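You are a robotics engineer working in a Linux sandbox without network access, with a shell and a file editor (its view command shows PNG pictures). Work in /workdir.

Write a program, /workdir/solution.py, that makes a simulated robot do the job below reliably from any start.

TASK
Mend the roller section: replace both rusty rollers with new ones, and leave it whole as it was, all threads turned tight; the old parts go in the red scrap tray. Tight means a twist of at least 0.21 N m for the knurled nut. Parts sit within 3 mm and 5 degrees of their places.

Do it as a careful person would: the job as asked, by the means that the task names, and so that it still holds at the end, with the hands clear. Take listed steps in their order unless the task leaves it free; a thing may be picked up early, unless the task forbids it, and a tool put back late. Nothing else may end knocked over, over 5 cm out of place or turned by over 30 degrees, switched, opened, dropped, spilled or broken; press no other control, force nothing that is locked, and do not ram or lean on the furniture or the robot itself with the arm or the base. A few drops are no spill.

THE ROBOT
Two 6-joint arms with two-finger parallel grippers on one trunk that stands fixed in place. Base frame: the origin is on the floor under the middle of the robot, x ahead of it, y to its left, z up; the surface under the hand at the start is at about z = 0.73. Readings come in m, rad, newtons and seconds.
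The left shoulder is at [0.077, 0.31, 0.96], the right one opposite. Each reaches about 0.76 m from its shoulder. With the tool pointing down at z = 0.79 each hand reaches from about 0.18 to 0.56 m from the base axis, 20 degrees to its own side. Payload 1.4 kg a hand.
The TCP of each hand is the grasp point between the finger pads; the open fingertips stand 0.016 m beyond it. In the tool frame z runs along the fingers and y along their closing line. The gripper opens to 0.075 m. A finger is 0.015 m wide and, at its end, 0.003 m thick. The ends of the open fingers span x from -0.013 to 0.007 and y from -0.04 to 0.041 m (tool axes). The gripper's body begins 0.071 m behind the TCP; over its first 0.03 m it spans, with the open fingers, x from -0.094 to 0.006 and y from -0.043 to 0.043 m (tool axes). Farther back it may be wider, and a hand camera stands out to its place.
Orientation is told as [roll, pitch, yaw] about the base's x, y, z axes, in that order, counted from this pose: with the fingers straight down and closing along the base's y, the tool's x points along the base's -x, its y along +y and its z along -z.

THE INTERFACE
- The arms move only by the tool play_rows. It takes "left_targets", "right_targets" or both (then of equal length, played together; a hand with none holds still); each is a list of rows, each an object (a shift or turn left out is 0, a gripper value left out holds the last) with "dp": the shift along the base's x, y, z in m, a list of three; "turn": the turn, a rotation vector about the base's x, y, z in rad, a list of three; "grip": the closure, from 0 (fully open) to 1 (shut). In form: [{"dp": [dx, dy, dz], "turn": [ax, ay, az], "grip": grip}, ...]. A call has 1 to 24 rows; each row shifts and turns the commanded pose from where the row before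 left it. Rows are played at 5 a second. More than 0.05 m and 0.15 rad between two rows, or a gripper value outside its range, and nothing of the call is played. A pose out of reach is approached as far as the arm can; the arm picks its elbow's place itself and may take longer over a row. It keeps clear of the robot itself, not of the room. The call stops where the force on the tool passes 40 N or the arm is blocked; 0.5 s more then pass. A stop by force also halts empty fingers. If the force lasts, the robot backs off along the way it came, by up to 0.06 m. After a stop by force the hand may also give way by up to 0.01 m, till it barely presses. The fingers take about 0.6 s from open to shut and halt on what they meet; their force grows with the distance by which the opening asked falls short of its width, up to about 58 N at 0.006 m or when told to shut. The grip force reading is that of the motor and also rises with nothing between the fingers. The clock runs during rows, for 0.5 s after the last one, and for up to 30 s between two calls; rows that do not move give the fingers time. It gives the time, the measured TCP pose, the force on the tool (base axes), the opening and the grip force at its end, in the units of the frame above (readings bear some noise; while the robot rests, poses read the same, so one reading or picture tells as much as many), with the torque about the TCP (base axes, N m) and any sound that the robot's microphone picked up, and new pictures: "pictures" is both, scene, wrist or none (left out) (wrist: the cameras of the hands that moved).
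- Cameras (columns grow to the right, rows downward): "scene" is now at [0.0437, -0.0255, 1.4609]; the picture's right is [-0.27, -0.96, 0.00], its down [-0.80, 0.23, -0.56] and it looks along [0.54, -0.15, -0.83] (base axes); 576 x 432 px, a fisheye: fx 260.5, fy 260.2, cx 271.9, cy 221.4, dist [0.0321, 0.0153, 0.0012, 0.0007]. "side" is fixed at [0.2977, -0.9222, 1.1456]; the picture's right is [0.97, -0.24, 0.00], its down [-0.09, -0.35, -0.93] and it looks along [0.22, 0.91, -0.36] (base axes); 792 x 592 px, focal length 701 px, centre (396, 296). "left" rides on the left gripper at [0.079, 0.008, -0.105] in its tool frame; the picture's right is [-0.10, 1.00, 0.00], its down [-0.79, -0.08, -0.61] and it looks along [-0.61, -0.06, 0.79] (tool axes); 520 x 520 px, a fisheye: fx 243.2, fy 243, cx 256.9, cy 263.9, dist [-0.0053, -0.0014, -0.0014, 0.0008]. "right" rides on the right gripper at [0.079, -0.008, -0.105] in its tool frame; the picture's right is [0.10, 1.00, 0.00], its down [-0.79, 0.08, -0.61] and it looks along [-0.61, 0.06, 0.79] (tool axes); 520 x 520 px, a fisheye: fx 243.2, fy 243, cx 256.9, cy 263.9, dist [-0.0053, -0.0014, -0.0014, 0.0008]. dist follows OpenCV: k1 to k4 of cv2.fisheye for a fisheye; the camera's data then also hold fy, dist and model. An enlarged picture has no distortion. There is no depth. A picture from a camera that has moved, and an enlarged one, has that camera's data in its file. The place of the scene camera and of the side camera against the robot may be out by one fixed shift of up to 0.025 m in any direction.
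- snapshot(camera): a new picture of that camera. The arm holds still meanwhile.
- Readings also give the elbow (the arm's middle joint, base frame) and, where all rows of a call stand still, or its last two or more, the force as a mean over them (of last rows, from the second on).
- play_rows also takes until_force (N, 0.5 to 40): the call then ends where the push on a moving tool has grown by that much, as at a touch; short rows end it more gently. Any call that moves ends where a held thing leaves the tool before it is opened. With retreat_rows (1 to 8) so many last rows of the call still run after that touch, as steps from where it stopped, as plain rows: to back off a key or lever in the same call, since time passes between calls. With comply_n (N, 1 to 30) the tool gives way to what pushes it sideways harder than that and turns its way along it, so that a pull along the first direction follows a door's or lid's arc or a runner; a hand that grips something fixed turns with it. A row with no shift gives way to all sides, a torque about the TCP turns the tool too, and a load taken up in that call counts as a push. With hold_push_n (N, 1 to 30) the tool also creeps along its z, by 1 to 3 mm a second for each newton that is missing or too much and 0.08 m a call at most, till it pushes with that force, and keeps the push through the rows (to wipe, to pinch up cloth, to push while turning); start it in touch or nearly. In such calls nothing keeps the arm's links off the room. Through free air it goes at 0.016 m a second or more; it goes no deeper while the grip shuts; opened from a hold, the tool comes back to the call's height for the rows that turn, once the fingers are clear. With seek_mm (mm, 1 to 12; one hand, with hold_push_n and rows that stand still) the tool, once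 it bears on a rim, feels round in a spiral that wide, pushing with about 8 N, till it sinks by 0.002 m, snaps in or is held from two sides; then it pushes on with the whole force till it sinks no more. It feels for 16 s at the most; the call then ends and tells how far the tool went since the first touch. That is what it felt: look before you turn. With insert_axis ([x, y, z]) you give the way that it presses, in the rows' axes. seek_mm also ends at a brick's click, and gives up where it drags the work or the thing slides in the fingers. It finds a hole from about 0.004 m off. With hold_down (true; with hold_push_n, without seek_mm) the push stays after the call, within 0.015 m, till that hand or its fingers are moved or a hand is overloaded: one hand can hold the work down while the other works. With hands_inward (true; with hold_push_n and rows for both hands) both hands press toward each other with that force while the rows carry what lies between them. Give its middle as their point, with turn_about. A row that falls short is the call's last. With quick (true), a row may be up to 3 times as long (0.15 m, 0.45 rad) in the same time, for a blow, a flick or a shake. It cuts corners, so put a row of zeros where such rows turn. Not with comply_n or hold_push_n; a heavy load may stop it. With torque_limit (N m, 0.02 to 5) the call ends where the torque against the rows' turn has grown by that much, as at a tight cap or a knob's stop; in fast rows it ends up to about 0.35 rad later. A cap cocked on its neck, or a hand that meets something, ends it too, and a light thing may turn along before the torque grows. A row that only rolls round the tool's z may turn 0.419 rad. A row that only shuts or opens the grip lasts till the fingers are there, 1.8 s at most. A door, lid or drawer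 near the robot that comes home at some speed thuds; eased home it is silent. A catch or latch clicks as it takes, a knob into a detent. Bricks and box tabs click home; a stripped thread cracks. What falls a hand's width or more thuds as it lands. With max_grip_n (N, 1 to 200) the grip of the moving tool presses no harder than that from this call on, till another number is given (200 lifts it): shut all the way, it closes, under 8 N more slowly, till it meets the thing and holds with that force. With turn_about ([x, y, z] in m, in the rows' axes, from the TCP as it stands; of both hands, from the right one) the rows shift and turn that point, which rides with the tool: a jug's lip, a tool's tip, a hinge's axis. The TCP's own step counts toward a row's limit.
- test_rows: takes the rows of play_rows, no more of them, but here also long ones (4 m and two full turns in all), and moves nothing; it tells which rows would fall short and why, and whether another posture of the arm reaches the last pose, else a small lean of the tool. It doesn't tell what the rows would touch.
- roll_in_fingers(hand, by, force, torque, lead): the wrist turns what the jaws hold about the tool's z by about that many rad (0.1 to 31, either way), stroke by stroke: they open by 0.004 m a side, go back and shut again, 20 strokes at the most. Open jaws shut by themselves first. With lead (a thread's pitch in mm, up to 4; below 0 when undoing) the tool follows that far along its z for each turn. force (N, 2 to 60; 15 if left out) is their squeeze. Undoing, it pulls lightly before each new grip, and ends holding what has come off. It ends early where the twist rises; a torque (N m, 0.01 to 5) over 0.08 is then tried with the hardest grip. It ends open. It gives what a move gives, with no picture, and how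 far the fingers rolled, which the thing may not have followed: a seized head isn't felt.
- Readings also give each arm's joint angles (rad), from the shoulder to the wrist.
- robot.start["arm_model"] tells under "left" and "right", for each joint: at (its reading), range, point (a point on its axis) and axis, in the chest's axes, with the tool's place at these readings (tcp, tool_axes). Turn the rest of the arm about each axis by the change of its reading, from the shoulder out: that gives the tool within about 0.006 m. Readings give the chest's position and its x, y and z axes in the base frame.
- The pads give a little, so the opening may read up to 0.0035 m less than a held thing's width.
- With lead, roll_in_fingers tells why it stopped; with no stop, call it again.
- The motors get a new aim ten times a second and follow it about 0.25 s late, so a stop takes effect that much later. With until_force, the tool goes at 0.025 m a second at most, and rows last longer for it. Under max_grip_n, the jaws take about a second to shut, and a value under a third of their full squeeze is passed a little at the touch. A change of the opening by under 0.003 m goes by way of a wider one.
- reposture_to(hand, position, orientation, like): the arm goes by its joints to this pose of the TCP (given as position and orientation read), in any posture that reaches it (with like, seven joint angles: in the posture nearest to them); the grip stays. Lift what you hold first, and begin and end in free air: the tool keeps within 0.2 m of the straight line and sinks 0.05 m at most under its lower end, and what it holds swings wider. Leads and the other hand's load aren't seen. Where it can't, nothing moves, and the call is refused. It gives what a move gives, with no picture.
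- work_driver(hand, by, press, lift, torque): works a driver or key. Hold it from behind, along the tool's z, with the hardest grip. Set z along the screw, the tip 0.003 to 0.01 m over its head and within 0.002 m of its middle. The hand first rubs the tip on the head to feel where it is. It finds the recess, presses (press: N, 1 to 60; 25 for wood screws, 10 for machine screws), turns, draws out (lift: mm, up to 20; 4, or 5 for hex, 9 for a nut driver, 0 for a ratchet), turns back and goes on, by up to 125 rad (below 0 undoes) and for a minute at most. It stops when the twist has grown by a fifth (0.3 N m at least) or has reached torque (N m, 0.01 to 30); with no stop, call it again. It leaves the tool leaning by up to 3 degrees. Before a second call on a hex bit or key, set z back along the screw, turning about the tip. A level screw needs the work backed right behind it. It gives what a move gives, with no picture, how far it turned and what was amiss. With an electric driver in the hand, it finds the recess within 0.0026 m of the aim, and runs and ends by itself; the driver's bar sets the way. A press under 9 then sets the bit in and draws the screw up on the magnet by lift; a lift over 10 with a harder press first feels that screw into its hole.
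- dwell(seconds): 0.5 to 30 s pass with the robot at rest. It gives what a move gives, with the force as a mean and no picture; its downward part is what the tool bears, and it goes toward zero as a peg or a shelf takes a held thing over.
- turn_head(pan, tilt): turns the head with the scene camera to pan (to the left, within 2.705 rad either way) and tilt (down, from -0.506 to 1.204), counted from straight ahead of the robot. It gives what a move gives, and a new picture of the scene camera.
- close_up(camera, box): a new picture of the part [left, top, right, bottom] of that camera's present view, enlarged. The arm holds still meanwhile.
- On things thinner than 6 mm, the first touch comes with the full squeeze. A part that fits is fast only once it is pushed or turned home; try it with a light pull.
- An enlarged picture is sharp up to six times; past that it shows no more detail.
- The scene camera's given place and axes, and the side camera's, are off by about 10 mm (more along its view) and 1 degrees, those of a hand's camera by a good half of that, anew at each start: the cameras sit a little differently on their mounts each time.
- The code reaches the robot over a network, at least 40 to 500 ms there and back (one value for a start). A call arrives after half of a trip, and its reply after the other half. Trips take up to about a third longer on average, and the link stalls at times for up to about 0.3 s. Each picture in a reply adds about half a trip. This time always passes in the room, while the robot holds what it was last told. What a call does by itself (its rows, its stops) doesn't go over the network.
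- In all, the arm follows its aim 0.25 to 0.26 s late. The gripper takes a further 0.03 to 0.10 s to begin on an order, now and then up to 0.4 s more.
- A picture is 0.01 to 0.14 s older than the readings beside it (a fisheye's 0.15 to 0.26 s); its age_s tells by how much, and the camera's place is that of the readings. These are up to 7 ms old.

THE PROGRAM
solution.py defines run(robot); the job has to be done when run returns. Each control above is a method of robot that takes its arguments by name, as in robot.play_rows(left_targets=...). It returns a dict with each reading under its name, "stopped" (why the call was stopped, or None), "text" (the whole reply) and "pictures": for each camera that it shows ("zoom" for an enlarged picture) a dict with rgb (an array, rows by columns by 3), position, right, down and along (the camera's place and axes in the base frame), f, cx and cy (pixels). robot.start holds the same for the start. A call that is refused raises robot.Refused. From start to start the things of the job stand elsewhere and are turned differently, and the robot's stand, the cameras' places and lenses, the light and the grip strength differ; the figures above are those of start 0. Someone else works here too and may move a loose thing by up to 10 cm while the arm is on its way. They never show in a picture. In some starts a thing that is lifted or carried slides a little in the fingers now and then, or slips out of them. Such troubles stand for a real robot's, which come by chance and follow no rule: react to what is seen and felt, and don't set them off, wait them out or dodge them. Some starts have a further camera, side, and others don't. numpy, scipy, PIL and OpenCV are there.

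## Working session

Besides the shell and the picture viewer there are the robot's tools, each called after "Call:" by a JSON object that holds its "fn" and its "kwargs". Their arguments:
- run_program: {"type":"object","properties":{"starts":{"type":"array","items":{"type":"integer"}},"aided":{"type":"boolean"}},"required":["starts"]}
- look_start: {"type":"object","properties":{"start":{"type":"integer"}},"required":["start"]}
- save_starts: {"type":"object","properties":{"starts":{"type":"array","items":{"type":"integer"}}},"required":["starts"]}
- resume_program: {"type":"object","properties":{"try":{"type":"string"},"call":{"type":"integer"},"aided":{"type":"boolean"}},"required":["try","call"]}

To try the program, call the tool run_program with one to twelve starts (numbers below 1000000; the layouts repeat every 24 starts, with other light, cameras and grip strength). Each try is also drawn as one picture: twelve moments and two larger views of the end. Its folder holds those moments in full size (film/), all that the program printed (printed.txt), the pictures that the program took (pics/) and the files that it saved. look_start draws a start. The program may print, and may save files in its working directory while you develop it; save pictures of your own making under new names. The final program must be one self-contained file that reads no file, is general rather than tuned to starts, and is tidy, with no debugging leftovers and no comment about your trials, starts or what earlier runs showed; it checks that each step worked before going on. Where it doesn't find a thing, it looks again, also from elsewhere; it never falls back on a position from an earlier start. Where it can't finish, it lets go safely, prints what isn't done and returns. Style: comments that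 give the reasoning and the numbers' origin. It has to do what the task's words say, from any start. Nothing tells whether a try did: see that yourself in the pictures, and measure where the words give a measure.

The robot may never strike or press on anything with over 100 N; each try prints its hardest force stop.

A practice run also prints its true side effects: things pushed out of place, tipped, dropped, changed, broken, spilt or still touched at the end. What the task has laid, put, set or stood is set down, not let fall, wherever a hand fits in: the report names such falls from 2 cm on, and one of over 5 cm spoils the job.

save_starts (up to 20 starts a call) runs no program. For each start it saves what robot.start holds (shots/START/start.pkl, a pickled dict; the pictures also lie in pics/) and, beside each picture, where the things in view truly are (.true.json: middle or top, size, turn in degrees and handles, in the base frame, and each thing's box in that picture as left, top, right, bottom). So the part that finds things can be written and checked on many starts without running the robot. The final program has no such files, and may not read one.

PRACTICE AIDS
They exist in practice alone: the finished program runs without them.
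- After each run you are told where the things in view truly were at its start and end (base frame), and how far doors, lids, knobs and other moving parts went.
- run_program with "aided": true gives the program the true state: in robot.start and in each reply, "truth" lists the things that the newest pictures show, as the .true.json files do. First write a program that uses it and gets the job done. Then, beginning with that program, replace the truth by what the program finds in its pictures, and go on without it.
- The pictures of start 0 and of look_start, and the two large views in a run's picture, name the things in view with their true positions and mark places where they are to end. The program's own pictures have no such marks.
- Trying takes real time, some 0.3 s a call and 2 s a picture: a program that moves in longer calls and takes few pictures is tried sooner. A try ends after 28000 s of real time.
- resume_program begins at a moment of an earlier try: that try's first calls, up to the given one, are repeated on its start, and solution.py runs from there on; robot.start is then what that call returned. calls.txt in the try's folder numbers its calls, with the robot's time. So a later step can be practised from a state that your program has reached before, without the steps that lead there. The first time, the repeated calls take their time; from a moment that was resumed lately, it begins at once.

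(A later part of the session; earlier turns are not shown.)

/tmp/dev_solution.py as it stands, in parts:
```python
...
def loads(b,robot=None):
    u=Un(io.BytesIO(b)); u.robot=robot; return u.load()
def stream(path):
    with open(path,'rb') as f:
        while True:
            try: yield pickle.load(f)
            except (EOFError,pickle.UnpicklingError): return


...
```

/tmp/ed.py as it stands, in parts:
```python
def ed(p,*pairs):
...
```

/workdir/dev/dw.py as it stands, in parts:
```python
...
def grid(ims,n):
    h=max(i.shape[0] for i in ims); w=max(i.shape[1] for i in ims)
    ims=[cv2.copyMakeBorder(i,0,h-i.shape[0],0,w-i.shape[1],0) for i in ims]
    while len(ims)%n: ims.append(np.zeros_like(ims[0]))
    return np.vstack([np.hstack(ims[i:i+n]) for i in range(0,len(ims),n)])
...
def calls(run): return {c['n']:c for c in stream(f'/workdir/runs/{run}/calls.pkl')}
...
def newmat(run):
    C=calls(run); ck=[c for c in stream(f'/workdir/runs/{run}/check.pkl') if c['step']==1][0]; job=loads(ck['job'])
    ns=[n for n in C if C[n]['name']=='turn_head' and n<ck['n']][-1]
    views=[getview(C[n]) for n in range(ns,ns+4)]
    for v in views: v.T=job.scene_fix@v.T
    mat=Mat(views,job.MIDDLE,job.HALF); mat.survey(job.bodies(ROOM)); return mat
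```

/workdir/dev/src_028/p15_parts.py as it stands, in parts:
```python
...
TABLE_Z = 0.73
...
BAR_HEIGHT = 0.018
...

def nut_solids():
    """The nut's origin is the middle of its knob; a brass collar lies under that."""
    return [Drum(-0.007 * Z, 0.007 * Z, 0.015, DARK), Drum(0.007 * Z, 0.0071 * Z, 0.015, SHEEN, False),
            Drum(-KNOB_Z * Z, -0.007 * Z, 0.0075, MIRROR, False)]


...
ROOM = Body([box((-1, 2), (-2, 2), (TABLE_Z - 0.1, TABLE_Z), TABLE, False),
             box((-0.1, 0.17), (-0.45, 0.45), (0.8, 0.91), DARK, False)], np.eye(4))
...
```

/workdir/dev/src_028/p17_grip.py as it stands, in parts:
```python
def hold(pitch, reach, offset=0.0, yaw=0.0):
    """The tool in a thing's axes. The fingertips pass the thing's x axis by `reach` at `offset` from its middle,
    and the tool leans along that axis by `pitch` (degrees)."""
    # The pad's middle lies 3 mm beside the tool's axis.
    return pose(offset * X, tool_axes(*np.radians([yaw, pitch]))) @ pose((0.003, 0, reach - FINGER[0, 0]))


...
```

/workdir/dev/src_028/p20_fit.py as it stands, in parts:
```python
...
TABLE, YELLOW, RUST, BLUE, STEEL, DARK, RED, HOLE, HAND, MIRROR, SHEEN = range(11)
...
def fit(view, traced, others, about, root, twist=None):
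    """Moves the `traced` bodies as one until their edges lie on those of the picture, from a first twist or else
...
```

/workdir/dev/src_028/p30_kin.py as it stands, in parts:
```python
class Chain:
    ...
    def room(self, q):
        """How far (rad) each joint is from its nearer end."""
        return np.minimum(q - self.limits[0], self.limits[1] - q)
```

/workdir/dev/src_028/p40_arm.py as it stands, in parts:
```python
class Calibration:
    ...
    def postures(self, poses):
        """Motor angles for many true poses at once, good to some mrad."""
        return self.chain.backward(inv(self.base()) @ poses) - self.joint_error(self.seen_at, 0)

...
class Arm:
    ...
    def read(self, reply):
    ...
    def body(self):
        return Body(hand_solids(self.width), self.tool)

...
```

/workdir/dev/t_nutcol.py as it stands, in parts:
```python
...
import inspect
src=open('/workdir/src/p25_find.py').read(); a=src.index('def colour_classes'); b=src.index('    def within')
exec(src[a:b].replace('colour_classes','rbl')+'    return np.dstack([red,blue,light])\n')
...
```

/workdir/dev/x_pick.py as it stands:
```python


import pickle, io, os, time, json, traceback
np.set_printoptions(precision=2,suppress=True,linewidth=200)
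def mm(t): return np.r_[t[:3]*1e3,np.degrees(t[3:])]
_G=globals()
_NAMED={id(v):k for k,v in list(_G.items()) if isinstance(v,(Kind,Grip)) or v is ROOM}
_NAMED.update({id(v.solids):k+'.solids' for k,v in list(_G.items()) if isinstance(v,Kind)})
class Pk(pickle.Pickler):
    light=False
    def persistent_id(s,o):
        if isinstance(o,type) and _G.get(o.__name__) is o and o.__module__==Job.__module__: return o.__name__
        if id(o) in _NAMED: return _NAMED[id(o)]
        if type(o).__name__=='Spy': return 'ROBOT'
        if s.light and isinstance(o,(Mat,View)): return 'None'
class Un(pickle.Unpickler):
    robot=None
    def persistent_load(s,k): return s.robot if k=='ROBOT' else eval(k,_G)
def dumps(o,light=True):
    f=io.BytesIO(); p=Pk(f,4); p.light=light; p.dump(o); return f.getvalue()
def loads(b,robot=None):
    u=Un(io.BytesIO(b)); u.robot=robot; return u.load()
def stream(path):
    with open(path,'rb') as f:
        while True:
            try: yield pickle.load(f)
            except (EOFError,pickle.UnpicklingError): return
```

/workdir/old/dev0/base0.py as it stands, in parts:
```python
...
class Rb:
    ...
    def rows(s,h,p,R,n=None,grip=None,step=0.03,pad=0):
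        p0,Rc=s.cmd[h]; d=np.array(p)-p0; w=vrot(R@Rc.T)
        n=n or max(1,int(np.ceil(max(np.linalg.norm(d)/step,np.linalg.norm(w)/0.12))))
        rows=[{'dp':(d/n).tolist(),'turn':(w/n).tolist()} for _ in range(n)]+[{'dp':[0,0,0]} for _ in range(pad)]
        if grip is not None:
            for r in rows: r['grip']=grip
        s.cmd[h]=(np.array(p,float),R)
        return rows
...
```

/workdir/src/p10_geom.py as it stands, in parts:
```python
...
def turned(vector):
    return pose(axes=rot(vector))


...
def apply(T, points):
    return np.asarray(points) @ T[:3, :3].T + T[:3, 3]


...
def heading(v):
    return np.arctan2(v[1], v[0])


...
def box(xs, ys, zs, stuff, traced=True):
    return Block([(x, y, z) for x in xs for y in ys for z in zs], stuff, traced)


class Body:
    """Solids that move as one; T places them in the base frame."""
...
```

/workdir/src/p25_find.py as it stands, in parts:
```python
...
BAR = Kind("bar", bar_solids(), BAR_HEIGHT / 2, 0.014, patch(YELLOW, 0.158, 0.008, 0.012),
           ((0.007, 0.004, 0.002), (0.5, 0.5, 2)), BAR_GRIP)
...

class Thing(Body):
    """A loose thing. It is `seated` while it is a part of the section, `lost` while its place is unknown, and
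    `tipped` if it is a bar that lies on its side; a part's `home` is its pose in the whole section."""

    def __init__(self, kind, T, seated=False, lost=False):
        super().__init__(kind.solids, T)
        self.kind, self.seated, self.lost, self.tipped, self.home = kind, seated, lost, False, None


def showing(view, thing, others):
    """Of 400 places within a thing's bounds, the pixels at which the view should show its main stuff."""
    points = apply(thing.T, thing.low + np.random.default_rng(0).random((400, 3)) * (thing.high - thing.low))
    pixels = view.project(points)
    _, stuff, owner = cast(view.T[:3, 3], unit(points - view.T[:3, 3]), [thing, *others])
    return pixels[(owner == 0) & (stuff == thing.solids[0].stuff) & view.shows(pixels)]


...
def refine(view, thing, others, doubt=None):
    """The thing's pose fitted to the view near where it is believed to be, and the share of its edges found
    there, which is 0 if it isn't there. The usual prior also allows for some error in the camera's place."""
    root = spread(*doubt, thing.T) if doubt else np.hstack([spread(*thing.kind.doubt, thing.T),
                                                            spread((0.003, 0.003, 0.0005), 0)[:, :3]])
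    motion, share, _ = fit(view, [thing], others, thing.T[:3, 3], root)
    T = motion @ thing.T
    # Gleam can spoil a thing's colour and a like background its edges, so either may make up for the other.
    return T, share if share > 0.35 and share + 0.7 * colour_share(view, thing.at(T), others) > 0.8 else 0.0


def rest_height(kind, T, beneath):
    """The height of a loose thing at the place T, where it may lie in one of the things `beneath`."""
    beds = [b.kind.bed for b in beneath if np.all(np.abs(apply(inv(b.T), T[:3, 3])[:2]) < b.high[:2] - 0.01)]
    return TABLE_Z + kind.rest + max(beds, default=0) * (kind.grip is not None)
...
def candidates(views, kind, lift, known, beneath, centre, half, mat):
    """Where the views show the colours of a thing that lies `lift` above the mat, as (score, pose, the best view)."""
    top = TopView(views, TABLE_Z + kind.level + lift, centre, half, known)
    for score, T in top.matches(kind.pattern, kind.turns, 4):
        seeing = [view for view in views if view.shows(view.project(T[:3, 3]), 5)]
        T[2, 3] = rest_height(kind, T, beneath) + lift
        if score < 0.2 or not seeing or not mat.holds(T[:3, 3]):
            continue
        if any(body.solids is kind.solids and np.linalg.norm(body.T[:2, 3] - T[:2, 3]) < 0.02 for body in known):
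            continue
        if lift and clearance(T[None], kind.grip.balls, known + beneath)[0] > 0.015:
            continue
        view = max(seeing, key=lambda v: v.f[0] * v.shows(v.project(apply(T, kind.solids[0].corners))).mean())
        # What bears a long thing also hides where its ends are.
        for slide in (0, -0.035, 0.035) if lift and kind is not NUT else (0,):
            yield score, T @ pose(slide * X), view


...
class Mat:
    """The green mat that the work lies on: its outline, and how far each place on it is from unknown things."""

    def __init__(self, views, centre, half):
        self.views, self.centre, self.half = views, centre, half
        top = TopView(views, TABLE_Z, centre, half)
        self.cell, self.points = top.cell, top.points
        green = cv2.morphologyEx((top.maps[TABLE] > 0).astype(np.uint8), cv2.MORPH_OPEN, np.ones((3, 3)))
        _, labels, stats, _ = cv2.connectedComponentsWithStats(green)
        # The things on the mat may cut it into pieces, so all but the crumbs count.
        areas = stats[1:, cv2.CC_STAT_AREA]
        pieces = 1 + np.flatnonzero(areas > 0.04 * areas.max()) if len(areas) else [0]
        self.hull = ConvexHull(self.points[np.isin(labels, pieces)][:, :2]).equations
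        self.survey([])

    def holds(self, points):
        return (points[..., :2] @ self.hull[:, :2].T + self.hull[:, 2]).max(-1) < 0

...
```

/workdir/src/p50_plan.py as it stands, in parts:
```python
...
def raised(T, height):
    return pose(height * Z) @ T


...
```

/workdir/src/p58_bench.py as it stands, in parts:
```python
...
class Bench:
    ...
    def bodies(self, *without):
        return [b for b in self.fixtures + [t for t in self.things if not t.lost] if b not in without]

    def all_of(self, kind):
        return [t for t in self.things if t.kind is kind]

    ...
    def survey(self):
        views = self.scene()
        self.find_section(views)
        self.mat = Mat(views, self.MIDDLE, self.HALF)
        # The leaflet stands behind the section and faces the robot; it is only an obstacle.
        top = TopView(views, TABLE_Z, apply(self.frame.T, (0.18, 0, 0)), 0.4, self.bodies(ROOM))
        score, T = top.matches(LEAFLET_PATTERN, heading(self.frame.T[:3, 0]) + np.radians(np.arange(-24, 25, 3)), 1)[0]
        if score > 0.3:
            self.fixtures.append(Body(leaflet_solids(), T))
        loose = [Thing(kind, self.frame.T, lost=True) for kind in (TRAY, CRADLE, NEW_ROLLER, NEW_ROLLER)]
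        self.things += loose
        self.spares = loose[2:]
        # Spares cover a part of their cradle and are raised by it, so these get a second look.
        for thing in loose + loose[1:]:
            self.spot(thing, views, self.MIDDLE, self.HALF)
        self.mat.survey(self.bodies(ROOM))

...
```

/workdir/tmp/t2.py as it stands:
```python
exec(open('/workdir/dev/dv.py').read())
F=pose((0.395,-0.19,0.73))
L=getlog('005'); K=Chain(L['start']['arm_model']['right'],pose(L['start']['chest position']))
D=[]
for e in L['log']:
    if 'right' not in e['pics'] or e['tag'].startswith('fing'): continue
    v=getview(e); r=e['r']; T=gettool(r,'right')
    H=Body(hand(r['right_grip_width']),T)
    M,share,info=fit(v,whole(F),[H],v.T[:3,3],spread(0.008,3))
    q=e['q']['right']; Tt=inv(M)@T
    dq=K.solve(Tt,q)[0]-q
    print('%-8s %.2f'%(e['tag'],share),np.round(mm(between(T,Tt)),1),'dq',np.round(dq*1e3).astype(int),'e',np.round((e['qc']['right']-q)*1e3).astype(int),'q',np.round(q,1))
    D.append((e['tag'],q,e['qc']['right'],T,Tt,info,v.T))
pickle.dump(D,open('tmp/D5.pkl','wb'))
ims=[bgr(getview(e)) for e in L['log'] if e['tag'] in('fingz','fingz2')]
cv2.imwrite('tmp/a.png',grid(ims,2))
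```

```bash
cd /workdir; cat dev/dw.py | cut -c1-260; cat /tmp/t2.py; cat dev/ed.py; cat dev/mock.py | head -40 | cut -c1-220
```

```text
# development helpers (not part of the solution)
import sys, pickle, json, glob, os, time
for _f in ['p10_geom','p20_fit','p15_parts','p17_grip','p25_find','p30_kin','p40_arm','p50_plan','p55_nut','p58_bench','p60_job']:
    _f='/workdir/src/%s.py'%_f
    if os.path.exists(_f): exec(compile(open(_f).read(),_f,'exec'))
np.set_printoptions(precision=2,suppress=True,linewidth=170)
def load(path):
    d=json.load(open(path+'.json')); d['rgb']=cv2.imread(path+'.png')[:,:,::-1]; return d
def overlay(view,traced,others=(),scale=2,crop=None):
    im=cv2.resize(view.rgb[:,:,::-1].astype(np.uint8),None,fx=scale,fy=scale,interpolation=cv2.INTER_CUBIC)
    o=Outline(view,traced,others,np.zeros(3))
    if len(o):
      f,w,_=match(view,o,2)
      for p,ff,ww in zip(o.pixels,f,w):
        q=(p+0.5)*scale-0.5
        cv2.circle(im,(int(q[0]*16),int(q[1]*16)),14,(0,255,0) if ww>0.25 and abs(ff)<1 else (255,0,255),-1,cv2.LINE_AA,4)
    if crop: im=im[crop[1]*scale:crop[3]*scale,crop[0]*scale:crop[2]*scale]
    return im
def mm(t): return np.r_[t[:3]*1e3,np.degrees(t[3:])]
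def grid(ims,n):
    h=max(i.shape[0] for i in ims); w=max(i.shape[1] for i in ims)
    ims=[cv2.copyMakeBorder(i,0,h-i.shape[0],0,w-i.shape[1],0) for i in ims]
    while len(ims)%n: ims.append(np.zeros_like(ims[0]))
    return np.vstack([np.hstack(ims[i:i+n]) for i in range(0,len(ims),n)])
def oldlog(run): return pickle.load(open(f'/workdir/runs/{run}/log.pkl','rb'))
def getview(e,c=None):
    p=dict(e['pics'][c] if c else list(e['pics'].values())[0]); p['rgb']=cv2.imdecode(p['rgb'],1); return View(p)
def gettool(r,h): return pose(r[h+'_position'],Rotation.from_euler('xyz',r[h+'_orientation']).as_matrix()@DOWN)
def whole(F):
    B=[Body(frame_solids(),F)]
    for u in (-RAIL_U,RAIL_U):
        B+= [Body(bar_solids(),F@pose((u,0,0.059),rot(Z*np.pi/2))),Body(nut_solids(),F@pose((u,0,0.082)))]
    for i,v in enumerate(SLOT_V): B.append(Body(roller_solids(i%2==1),F@pose((0,v,AXLE_Z))))
    return B
def bgr(v): return v.rgb[:,:,::-1].astype(np.uint8).copy()
def truth_of(k):
    tt={}
    for f in glob.glob(f'/workdir/shots/{k%24}/pics/*.true.json'):
        d=json.load(open(f))
        for t in d if isinstance(d,list) else d['things']: tt[t['name'],tuple(t.get('centre',t.get('top',())))]=t
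    return list(tt.values())
def true_world(tt):
    g=lambda n:[t for t in tt if t['name']==n]
    b=g('guide bar'); c=np.mean([t['centre'] for t in b],0); F=pose((c[0],c[1],0.73),rot(Z*np.radians(b[0]['yaw']+90)))
    P=lambda t,z=None:pose((*t.get('centre',t.get('top'))[:2],t['centre'][2] if z is None else z),rot(Z*np.radians(t['yaw']+90)))
    w=dict(F=F,spares=[P(t) for t in g('steel roller') if t['centre'][2]<0.77],tray=P(g('red scrap tray')[0],0.73),cradle=P(g('roller cradle')[0],0.73))
    w['leaflet']=P(g('leaflet')[0],0.73)@pose((-0.0965,0,0)) if g('leaflet') else None
    return w
exec(open('/workdir/dev/x_pick.py').read())
def calls(run): return {c['n']:c for c in stream(f'/workdir/runs/{run}/calls.pkl')}
def states(run): return list(stream(f'/workdir/runs/{run}/states.pkl'))
def look_at(run,n,what=None):
    """job, arm and placed view of picture call n"""
    C=calls(run); st=[s for s in states(run) if (s['n']==n-1 and s['what']=='look' if what is None else s['n']==n and s['what']==what)][0]
    job=loads(st['job']); arm=[a for a in job.arms if a.name==st['arm']][0]; v=getview(C[n])
    if what is None:
        arm.look=lambda: (arm.place(v),v)[1]
        job.look(arm)
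    else: arm.place(v)
    return job,arm,v
def drawmap(job,extra=(),size=520):
    F=job.frame.T; im=np.zeros((size,int(size*1.9),3),np.uint8); sc=size/0.75
    def px(p): p=np.asarray(p); return np.stack([im.shape[1]/2-(p[...,1]-0.05)*sc,size-(p[...,0]-0.1)*sc],-1)
    g=np.mgrid[0:im.shape[0],0:im.shape[1]]; P=np.stack([0.1+(size-g[0])/sc,0.05+(im.shape[1]/2-g[1])/sc],-1)
    r=job.mat.room(P); im[...,1]=np.clip(r*4000,0,110)+30*(r>0)
    for b,col in [(b,(255,255,255)) for b in job.bodies(ROOM)]+[(b,(0,255,255)) for b in job.reserved.values()]+[(b,(0,0,255)) for b in extra]:
        c=[(x,y,0) for x,y in ((b.low[0],b.low[1]),(b.high[0],b.low[1]),(b.high[0],b.high[1]),(b.low[0],b.high[1]))]
        cv2.polylines(im,[px(apply(b.T,c)).astype(np.int32)],True,col,1)
    return im

def newmat(run):
    C=calls(run); ck=[c for c in stream(f'/workdir/runs/{run}/check.pkl') if c['step']==1][0]; job=loads(ck['job'])
    ns=[n for n in C if C[n]['name']=='turn_head' and n<ck['n']][-1]
    views=[getview(C[n]) for n in range(ns,ns+4)]
    for v in views: v.T=job.scene_fix@v.T
    mat=Mat(views,job.MIDDLE,job.HALF); mat.survey(job.bodies(ROOM)); return mat
exec(open('/workdir/dev/dw.py').read())
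ims=[]
for d in sorted(glob.glob('/workdir/runs/029_*')):
    m=loads(open(d+'/mat.pkl','rb').read()); job=loads(list(stream(d+'/check.pkl'))[1]['job'])
    im=np.dstack([np.uint8(np.clip(m.space*3000,0,200))]*3); im[~m.holds(m.points)]=(60,0,0)
    for b in job.bodies(ROOM):
        p=(apply(b.T,[(x,y,0) for x,y in ((b.low[0],b.low[1]),(b.high[0],b.low[1]),(b.high[0],b.high[1]),(b.low[0],b.high[1]))])[:,:2]-m.points[0,0,:2])/m.cell
        cv2.polylines(im,[np.int32(p)],True,(0,0,255))
    im=np.ascontiguousarray(np.transpose(im,(1,0,2))[::-1,::-1]); cv2.putText(im,d.split('start')[1],(5,20),0,0.7,(0,255,255),2); ims.append(im)
cv2.imwrite('/tmp/m.png',grid(ims,4))
def ed(p,*pairs):
    p='/workdir/'+p; s=open(p).read()
    for a,b in zip(pairs[::2],pairs[1::2]):
        if isinstance(a,tuple):
            i=s.index(a[0]); j=s.index(a[1],i) if a[1] else len(s); s=s[:i]+b+s[j:]
        else:
            assert s.count(a)==1,(p,s.count(a),a[:60]); s=s.replace(a,b)
    open(p,'w').write(s)
# kinematic stand-in for the robot, to test the planning only
exec(open('/workdir/dev/dw.py').read())
class Mock:
    class Refused(Exception): pass
    def __init__(s,k):
        s.start=pickle.load(open(f'/workdir/shots/{k%24}/start.pkl','rb')); s.t=0; s.job=None; s.state={}; s.low=[]; s.calls=0
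    def play_rows(s,quick=False,max_grip_n=0,**k):
        n='left' if 'left_targets' in k else 'right'; arm=[a for a in s.job.arms if a.name==n][0]; rows=k[n+'_targets']; c=arm.chain
        T,w=s.state.get(n,(c.forward(c.at)[0],0.075)); Ts=[]; rep={'stopped':None}
        for r in rows:
            T=moved(T,np.r_[r['dp'],r['turn']]); Ts.append(T)
            if 'grip' in r: w=0.075*(1-r['grip'])
        s.t+=0.2*len(rows)+0.8; s.calls+=1
        q=c.backward(np.array(Ts))
        if c.room(q).min()<-0.012: print('   LIMIT',c.room(q).min(0))
        near=[t for t in s.job.things if t.kind.grip and not t.lost and clearance(T[None],np.array([[-0.003,0,0.005,0]]),[t])[0]<0.002]
        if arm.held: near=[arm.held]
        if near: w=max(w,near[0].kind.grip.size-0.001)
        g=clearance(np.array(Ts),hand_balls(w),s.job.bodies(*near)).min()
        if g<-0.0015: print('   HAND TOUCH %.1f'%(g*1e3),s.tag)
        s.state[n]=T,w; e=Rotation.from_matrix(T[:3,:3]@DOWN).as_euler('xyz')
        rep.update({n+'_position':T[:3,3],n+'_orientation':e,n+'_joint angles':np.insert(q[-1],2,0),n+'_grip_width':w})
        s.rep={**getattr(s,'rep',s.start),**rep}
        return s.rep
    def dwell(s,seconds): s.t+=seconds; s.calls+=1; return s.rep
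class MJob(Job):
    def survey(s):
        w=s.w; F=w['F']
        if F[:2,0]@F[:2,3]<0: F=F@turned(Z*np.pi)
        s.frame=Body(frame_solids(),F); s.fixtures.append(s.frame)
        lf=w['leaflet']
        if lf is None or lf[:2,0]@F[:2,0]<0 or True: lf=F@pose(s.lf[:2]+(0,),rot(Z*np.radians(s.lf[2])))
        s.fixtures.append(Body(leaflet_solids(),lf))
        s.things=[Thing(OLD_ROLLER if i%2 else NEW_ROLLER,F@x,True) for i,x in enumerate(ROLLER_SEATS)]+[Thing(k,F@x,True) for k,xs in ((BAR,BAR_SEATS),(NUT,NUT_SEATS)) for x in xs]
        s.things+=[Thing(TRAY,w['tray']),Thing(CRADLE,w['cradle'])]+[Thing(NEW_ROLLER,T) for T in w['spares']]
        for t in s.things: t.home=t.T if t.seated else None
        s.spares=s.things[-2:]
        m=Mat.__new__(Mat); m.cell=0.7/160; st=np.arange(-0.7,0.7,m.cell); m.points=np.stack(np.broadcast_arrays(0.45+st,0.08+st[:,None],TABLE_Z),-1)
        L=apply(inv(F),m.points); free=(L[...,0]>-0.25)&(L[...,0]<0.3)&(L[...,1]>-0.55)&(L[...,1]<0.55)
        m.space=cv2.distanceTransform(free.astype(np.uint8),cv2.DIST_L2,5)*m.cell; s.mat=m
```

```bash
cd /workdir; python3 - <<'E'
exec(open('dev/dw.py').read())
C=calls('029_start100')
for n in list(range(152,172))+[204,205,206,207,225,226,227]:
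    c=C[n]; r=c['r']; a=c['args']; rows=a.get('right_targets')
    print(n,c['name'],len(rows) if rows else '',(np.sum([x['dp'] for x in rows],0)*1e3).round(0) if rows else a.get('position',''),rows[-1].get('grip') if rows else '',r.get('time'),r.get('right_position'),r.get('right_contact_force'),r.get('right_grip_width'),r.get('right_gripper_force'),np.round(r.get('right_joint angles',0),3),(r.get('stopped') or '')[:50])
print(C[206]['r']['text'])
E
```

```text
152 play_rows 24 [33. 19. 93.] None 499.1 [0.6381, -0.1503, 0.8123] [3.9, 1.3, -11.8] 0.0163 54.1 [ 0.18  1.22  0.    0.64  0.91  1.07 -1.3 ] 
153 play_rows 24 [-37. -20. -89.] None 504.5 [0.6348, -0.1545, 0.812] [4.1, 1.8, 1.1] 0.0156 54.3 [ 0.18  1.34  0.    0.38  1.11  1.07 -1.31] 
154 play_rows 11 [16. -3. 34.] None 507.3 [0.6214, -0.157, 0.8095] [-2.3, 0.7, -3.2] 0.0156 54.1 [ 0.18  1.34  0.    0.36  1.18  1.09 -1.3 ] 
155 play_rows 24 [21. 16. 63.] None 512.7 [0.6349, -0.1492, 0.8447] [5.9, 0.4, -3.3] 0.0156 54.2 [ 0.19  1.22  0.    0.51  1.05  1.08 -1.3 ] 
156 play_rows 24 [-36. -20. -96.] None 518.4 [0.6726, -0.1487, 0.9361] [-0.1, 0.1, 1.4] 0.0156 53.7 [ 0.15  1.32  0.    0.04  1.17  0.99 -1.31] stopped in row 24 (right hand): the arm was blocke
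157 dwell    519.5 [0.6661, -0.152, 0.9201] [2.9, -0.1, 1.2] 0.0152 53.8 [ 0.15  1.31  0.    0.09  1.19  1.   -1.31] 
158 dwell    520.5 [0.6527, -0.1538, 0.8842] [6.6, 0.4, -1.3] 0.0152 53.9 [ 0.15  1.31  0.    0.19  1.19  1.   -1.31] 
159 dwell    521.5 [0.6398, -0.1556, 0.8595] [-6.3, -2.3, 2.8] 0.0155 53.8 [ 0.15  1.31  0.    0.28  1.19  1.   -1.31] stopped (right hand): the arm was blocked; the com
160 dwell    522.5 [0.623, -0.1584, 0.8327] [-35.5, -6.3, 3.8] 0.0151 53.9 [ 0.15  1.3   0.    0.39  1.18  0.99 -1.31] stopped (right hand): the arm was blocked; the com
161 dwell    524.0 [0.6216, -0.1562, 0.8035] [-36.6, -4.8, 6.7] 0.0157 52.5 [ 0.13  1.37  0.    0.37  1.16  0.92 -1.34] stopped (right hand): the arm was blocked; the com
162 dwell    525.5 [0.6238, -0.1566, 0.8056] [-34.2, -5.1, 10.9] 0.0152 53.9 [ 0.11  1.38  0.    0.37  1.15  0.81 -1.37] stopped (right hand): the arm was blocked; the com
163 dwell    527.5 [0.6218, -0.158, 0.8004] [-45.6, -1.8, 14.1] 0.0152 54.2 [ 0.06  1.41  0.    0.39  1.13  0.64 -1.41] stopped (right hand): the arm was blocked; the com
164 dwell    528.1 [0.6217, -0.1586, 0.8009] [-45.2, 0.8, 14.2] 0.0152 53.2 [ 0.06  1.41  0.    0.39  1.13  0.64 -1.41] stopped (right hand): the arm was blocked; the com
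165 reposture_to  [0.6251, -0.1549, 0.8131]  529.7 [0.6216, -0.1591, 0.8009] [-47.8, 2.4, 15.1] 0.0152 53.9 [ 0.06  1.41  0.    0.4   1.13  0.64 -1.41] stopped (right hand): the arm was blocked; the com
166 play_rows 10 [19.  8. 61.] None 530.4 [0.6223, -0.1593, 0.8009] [-42.1, 1.1, 16.3] 0.0152 54.1 [ 0.06  1.42  0.    0.37  1.14  0.64 -1.42] stopped in row 1 (right hand): the arm was blocked
167 dwell    532.2 [0.6221, -0.1595, 0.8008] [-45.9, 0.9, 15.7] 0.0152 54.3 [ 0.06  1.41  0.    0.39  1.13  0.64 -1.42] stopped (right hand): the arm was blocked; the com
168 dwell    532.9 [0.6221, -0.1595, 0.8008] [-45.2, 1.4, 15.8] 0.0152 53.8 [ 0.06  1.41  0.    0.39  1.13  0.64 -1.42] stopped (right hand): the arm was blocked; the com
169 reposture_to  [0.6214, -0.1595, 0.7998]  533.6 [0.6221, -0.1595, 0.8008] [-46.9, 1.0, 16.2] 0.0152 54.2 [ 0.06  1.41  0.    0.39  1.13  0.64 -1.42] stopped (right hand): the arm was blocked; the com
170 play_rows 3 [-0.  2.  2.] 0.5573333333333332 534.3 [0.619, -0.1605, 0.797] [-47.3, 0.5, 14.2] 0.0335 0.0 [ 0.06  1.41  0.    0.39  1.16  0.66 -1.46] stopped in row 1 (right hand): the arm was blocked
171 dwell    534.9 [0.6158, -0.1611, 0.794] [-49.8, 1.3, 15.5] 0.0337 1.1 [ 0.07  1.41  0.    0.39  1.18  0.67 -1.49] stopped (right hand): the arm was blocked (hand on
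204 dwell    559.7 [0.6178, -0.1559, 0.7956] [-45.3, 1.2, 16.1] 0.0737 0.0 [ 0.07  1.42  0.    0.38  1.17  0.66 -1.51] stopped (right hand): the arm was blocked (hand on
205 dwell    560.4 [0.6178, -0.1559, 0.7956] [-45.3, 0.3, 16.3] 0.0737 0.1 [ 0.07  1.42  0.    0.38  1.17  0.66 -1.51] stopped (right hand): the arm was blocked (hand on
206 reposture_to  [0.6163, -0.156, 0.7936]  561.0 [0.6178, -0.1559, 0.7956] [-45.8, 0.7, 15.5] 0.0737 0.1 [ 0.07  1.42  0.    0.38  1.17  0.66 -1.51] stopped (right hand): the arm was blocked (hand on
207 play_rows 20 [-49. -14.  38.] None 562.0 [0.6178, -0.156, 0.7956] [-45.3, -0.1, 16.5] 0.0737 0.0 [ 0.07  1.42  0.    0.39  1.17  0.66 -1.51] stopped in row 1 (right hand): the arm was blocked
225 dwell    575.6 [0.6178, -0.1559, 0.7956] [-44.4, 0.1, 16.5] 0.0739 0.1 [ 0.07  1.42  0.    0.38  1.17  0.66 -1.51] stopped (right hand): the arm was blocked (hand on
226 reposture_to  [0.6158, -0.156, 0.7928]  576.3 [0.6178, -0.1559, 0.7956] [-44.0, 1.2, 16.8] 0.0739 0.0 [ 0.07  1.42  0.    0.38  1.17  0.66 -1.51] stopped (right hand): the arm was blocked (hand on
227 play_rows 20 [-49. -14.  39.] None 578.2 [0.6176, -0.1559, 0.7956] [-47.7, 0.2, 15.7] 0.0739 0.0 [ 0.07  1.41  0.    0.39  1.17  0.66 -1.51] stopped in row 1 (right hand): the arm was blocked
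time: 561.0
left_position: [0.121, 0.628, 1.0084]
left_orientation: [0.054, -0.344, 1.258]
left_contact_force: [-0.3, 0.4, -1.0]
left_torque: [0.01, -0.05, 0.01]
left_grip_width: 0.0749
left_gripper_force: 0.0
left_joint angles: [-1.365, 0.082, 0.0, 1.625, 1.087, 1.588, -0.099]
left_elbow: [0.0673, 0.3408, 1.2209]
right_position: [0.6178, -0.1559, 0.7956]
right_orientation: [-0.197, -0.908, 1.758]
right_contact_force: [-45.8, 0.7, 15.5]
right_torque: [-2.01, -0.11, -0.66]
right_grip_width: 0.0737
right_gripper_force: 0.1
right_joint angles: [0.07, 1.415, 0.0, 0.384, 1.168, 0.66, -1.506]
right_elbow: [0.3394, -0.2769, 1.0009]
chest position: [-0.0003, 0.0002, 0.9599]
chest axes: [[1.0, 0.0, 0.0003], [0.0, 1.0, -0.0002], [-0.0003, 0.0002, 1.0]]
head pan, tilt: [0.101, 1.002]
stops so far: 50, the hardest at 40 N
stopped (right hand): the arm was blocked (hand on something outside); the commanded pose is now the measured one
```

```bash
cd /workdir; cat src/p30_kin.py; python3 - <<'E'
exec(open('dev/dw.py').read())
job=loads(list(stream('runs/029_start100/check.pkl'))[-1]['job'])
a=job.arms[0]; print(a.chain.limits, job.frame.T[:3,3], np.degrees(heading(job.frame.T[:3,0])))
bar=job.all_of(BAR)[1]
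for pitch in (12,24,32,38,44,50):
  for off in (0,0.035,0.07):
    o=[]
    for roll in (7.5,10,12.5,15,17.5,20,22.5):
        best=None
        for yaw in (0,180):
          for s in (-1,1):
           for so in (-1,1):
            T=bar.home@turned(X*np.radians(roll*s))@hold(pitch,0.003-pitch/8000,off*so,yaw); q=a.cal.postures(np.array([T,raised(T,0.042)]))
            r=a.chain.room(q).min()
            if best is None or r>best[0]: best=r,q[0][2]
        o.append('%.2f'%best[0])
    print(pitch,off,*o)
E
```

```text
class Chain:
    """The joints of one arm, from robot.start["arm_model"]: one about the vertical, three that pitch in the
    arm's plane, and two that cross in the wrist."""

    def __init__(self, model, chest):
        self.used = [i for i, (low, high) in enumerate(model["range"]) if high > low]
        self.at, self.range, points, axes = (np.array(model[k], float)[self.used]
                                             for k in ("at", "range", "point", "axis"))
        self.points, self.axes = apply(chest, points), unit(axes) @ chest[:3, :3].T
        self.cross = np.array([np.cross(np.eye(3), a) for a in self.axes])
        self.tool = chest @ pose(model["tcp"], Rotation.from_matrix(np.transpose(model["tool_axes"])).as_matrix())
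        self.upright, J, points = self.forward(np.zeros(6))
        self.upright_axes = J[3:].T
        wrist = points[4] + J[3:, 4] * ((points[5] - points[4]) @ J[3:, 4])
        self.wrist = apply(inv(self.upright), wrist)
        # In the arm's plane a point is a complex number, up + 1j * out, so that pitching multiplies it.
        self.base = points[0]
        self.links = np.diff([(p - self.base) @ (1j, 0, 1) for p in (self.base, *points[1:4], wrist)])
        self.straight = np.angle(self.links[1] / self.links[2])
        # The elbow's end is where it is nearly straight; the other joints stay a little inside their ranges.
        self.limits = self.range.T + np.array([[0.01], [-0.01]])
        self.limits[0, 2] = self.straight + 0.15

    def forward(self, q):
        """The tool's pose, its twist for each joint, and a point on each joint's axis."""
        angle = (q - self.at)[:, None, None]
        turns = np.eye(3) + np.sin(angle) * self.cross + (1 - np.cos(angle)) * (self.cross @ self.cross)
        R, t = np.eye(3), np.zeros(3)
        points, axes = np.empty((6, 3)), np.empty((6, 3))
        for i in range(6):
            points[i], axes[i] = R @ self.points[i] + t, R @ self.axes[i]
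            R = R @ turns[i]
            t = points[i] - R @ self.points[i]
        T = pose(t, R) @ self.tool
        return T, np.vstack([np.cross(axes, T[:3, 3] - points).T, axes.T]), points

    def backward(self, poses):
        """The angles, with the elbow up, for many poses; one that is too far gives a straight elbow."""
        wrist = poses[:, :3, :3] @ self.wrist + poses[:, :3, 3] - self.base
        swing = np.arctan2(wrist[:, 1], wrist[:, 0])
        R = rot(-swing[:, None] * Z) @ poses[:, :3, :3]
        pitch = np.arctan2(R[:, 0, 2], R[:, 2, 2]) % (2 * np.pi)
        q5 = np.arccos(np.clip(R[:, :, 2] @ self.upright[:3, 2], -1, 1))
        rest = rot(-q5[:, None] * self.upright_axes[4]) @ rot(-pitch[:, None] * Y) @ R @ self.upright[:3, :3].T
        start, upper, lower, last = self.links
        span = wrist[:, 2] + 1j * np.hypot(wrist[:, 0], wrist[:, 1]) - start - last * np.exp(1j * pitch)
        cos = (np.abs(span) ** 2 - abs(upper) ** 2 - abs(lower) ** 2) / (2 * abs(upper) * abs(lower))
        q3 = self.straight + np.arccos(np.clip(cos, -1, 1))
        q2 = np.angle(span / (upper + lower * np.exp(1j * q3)))
        return np.column_stack([swing * self.upright_axes[0, 2], q2, q3, pitch - q2 - q3, q5,
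                                rotvec(rest) @ self.upright_axes[5]])

    def room(self, q):
        """How far (rad) each joint is from its nearer end."""
        return np.minimum(q - self.limits[0], self.limits[1] - q)
[[-2.57 -1.53  0.39 -1.53  0.04 -2.05]
 [ 3.01  2.05  3.04  1.53  3.1   2.05]] [ 0.56 -0.13  0.73] 0.30847540496140335
12 0 -0.14 -0.14 -0.14 -0.14 -0.14 -0.14 0.25
12 0.035 -0.14 -0.14 -0.14 -0.14 -0.14 0.21 0.40
12 0.07 -0.14 -0.14 -0.14 -0.14 0.08 0.33 0.49
24 0 -0.14 -0.14 -0.14 -0.14 -0.02 0.29 0.45
24 0.035 -0.14 -0.14 -0.14 -0.14 0.17 0.38 0.52
24 0.07 -0.14 -0.14 -0.14 -0.14 0.23 0.42 0.56
32 0 -0.14 -0.14 -0.14 -0.14 0.18 0.38 0.52
32 0.035 -0.14 -0.14 -0.14 -0.14 0.24 0.42 0.55
32 0.07 -0.14 -0.14 -0.14 -0.14 0.25 0.43 0.56
38 0 -0.14 -0.14 -0.14 -0.14 0.24 0.41 0.54
38 0.035 -0.14 -0.14 -0.14 -0.14 0.25 0.43 0.56
38 0.07 -0.14 -0.14 -0.14 -0.14 0.22 0.40 0.54
44 0 -0.14 -0.14 -0.14 -0.12 0.26 0.42 0.55
44 0.035 -0.14 -0.14 -0.14 -0.14 0.24 0.41 0.54
44 0.07 -0.14 -0.14 -0.14 -0.14 0.15 0.35 0.49
50 0 -0.14 -0.14 -0.14 -0.11 0.25 0.41 0.53
50 0.035 -0.14 -0.14 -0.14 -0.03 0.26 0.42 0.53
50 0.07 -0.14 -0.14 -0.14 -0.14 0.22 0.38 0.50
```

```bash
cd /workdir; cp -r src dev/src_029; python3 - <<'E'
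exec(open('/workdir/dev/ed.py').read())
ed('src/p15_parts.py',
'''def nut_solids():''',
'''BAR_ON_SIDE = [box((-0.16, 0.16), (-BAR_HEIGHT / 2, BAR_HEIGHT / 2), (-0.008, 0.008), YELLOW)]


def nut_solids():''')
ed('src/p25_find.py',
('''class Thing(Body):''','''def showing('''),
'''class Thing(Body):
    """A loose thing. It is `seated` while it is a part of the section and `lost` while its place is unknown; a
    part's `home` is its pose in the whole section."""

    def __init__(self, kind, T, seated=False, lost=False):
        super().__init__(kind.solids, T)
        self.kind, self.seated, self.lost, self.home = kind, seated, lost, None


''',
'''    motion, share, _ = fit(view, [thing], others, thing.T[:3, 3], root)
    T = motion @ thing.T
''',
'''    motion, share, _ = fit(view, [thing], others, thing.T[:3, 3], root)
    if thing.kind is BAR and share < 0.7 and thing.T[2, 3] < TABLE_Z + BAR_HEIGHT:
        # A bar on the mat may have been tipped over.
        tipped = Body(BAR.solids if thing.solids is BAR_ON_SIDE else BAR_ON_SIDE, thing.T)
        other = fit(view, [tipped], others, thing.T[:3, 3], root)
        if other[1] > share + 0.15:
            motion, share, _ = other
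    T = motion @ thing.T
''',
'''        if any(body.solids is kind.solids and np.linalg.norm(body.T[:2, 3] - T[:2, 3]) < 0.02 for body in known):
''',
'''        if any(np.linalg.norm(body.T[:2, 3] - T[:2, 3]) < 0.02 for body in known if getattr(body, "kind", None) is kind):
''',
'''    def __init__(self, views, centre, half):
        self.views, self.centre, self.half = views, centre, half
''',
'''    def __init__(self, views, centre, half, section):
        self.views, self.centre, self.half = views, centre, half
''',
('''        # The things on the mat may cut it''','''        self.hull ='''),
'''        # The things on the mat may cut it into pieces, so all but the crumbs count that reach to near the section;
        # what lies farther off may be the floor.
        areas = stats[:, cv2.CC_STAT_AREA]
        near = np.unique(labels[(labels > 0) & (np.linalg.norm(self.points - section, axis=-1) < 0.35)])
        pieces = near[areas[near] > 0.04 * areas[near].max()] if len(near) else [0]
''')
ed('src/p58_bench.py','Mat(views, self.MIDDLE, self.HALF)','Mat(views, self.MIDDLE, self.HALF, self.frame.T[:3, 3])')
ed('dev/dw.py','Mat(views,job.MIDDLE,job.HALF)','Mat(views,job.MIDDLE,job.HALF,job.frame.T[:3,3])')
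ed('dev/x_pick.py','class Pk(',"_NAMED[id(BAR_ON_SIDE)]='BAR_ON_SIDE'\nclass Pk(")
E
cat > /tmp/t3.py <<'E'
exec(open('/workdir/dev/dw.py').read())
ims=[]
for d in sorted(glob.glob('/workdir/runs/02[789]_*')):
    try: m=newmat(d.split('/')[-1]); job=loads(list(stream(d+'/check.pkl'))[1]['job'])
    except Exception as e: print(d,e); continue
    im=np.dstack([np.uint8(np.clip(m.space*3000,0,200))]*3); im[~m.holds(m.points)]=(90,0,0)
    for b in job.bodies(ROOM):
        p=(apply(b.T,[(x,y,0) for x,y in ((b.low[0],b.low[1]),(b.high[0],b.low[1]),(b.high[0],b.high[1]),(b.low[0],b.high[1]))])[:,:2]-m.points[0,0,:2])/m.cell
        cv2.polylines(im,[np.int32(p)],True,(0,0,255))
    im=np.ascontiguousarray(np.transpose(im,(1,0,2))[::-1,::-1])[40:-70]; cv2.putText(im,d.split('start')[1],(5,20),0,0.7,(0,255,255),2); ims.append(im)
cv2.imwrite('/tmp/m.png',cv2.resize(grid(ims,6),None,fx=0.75,fy=0.75,interpolation=cv2.INTER_AREA))
E
time python3 /tmp/t3.py
```

```text
real	0m27.933s
user	0m23.604s
sys	0m6.276s
```

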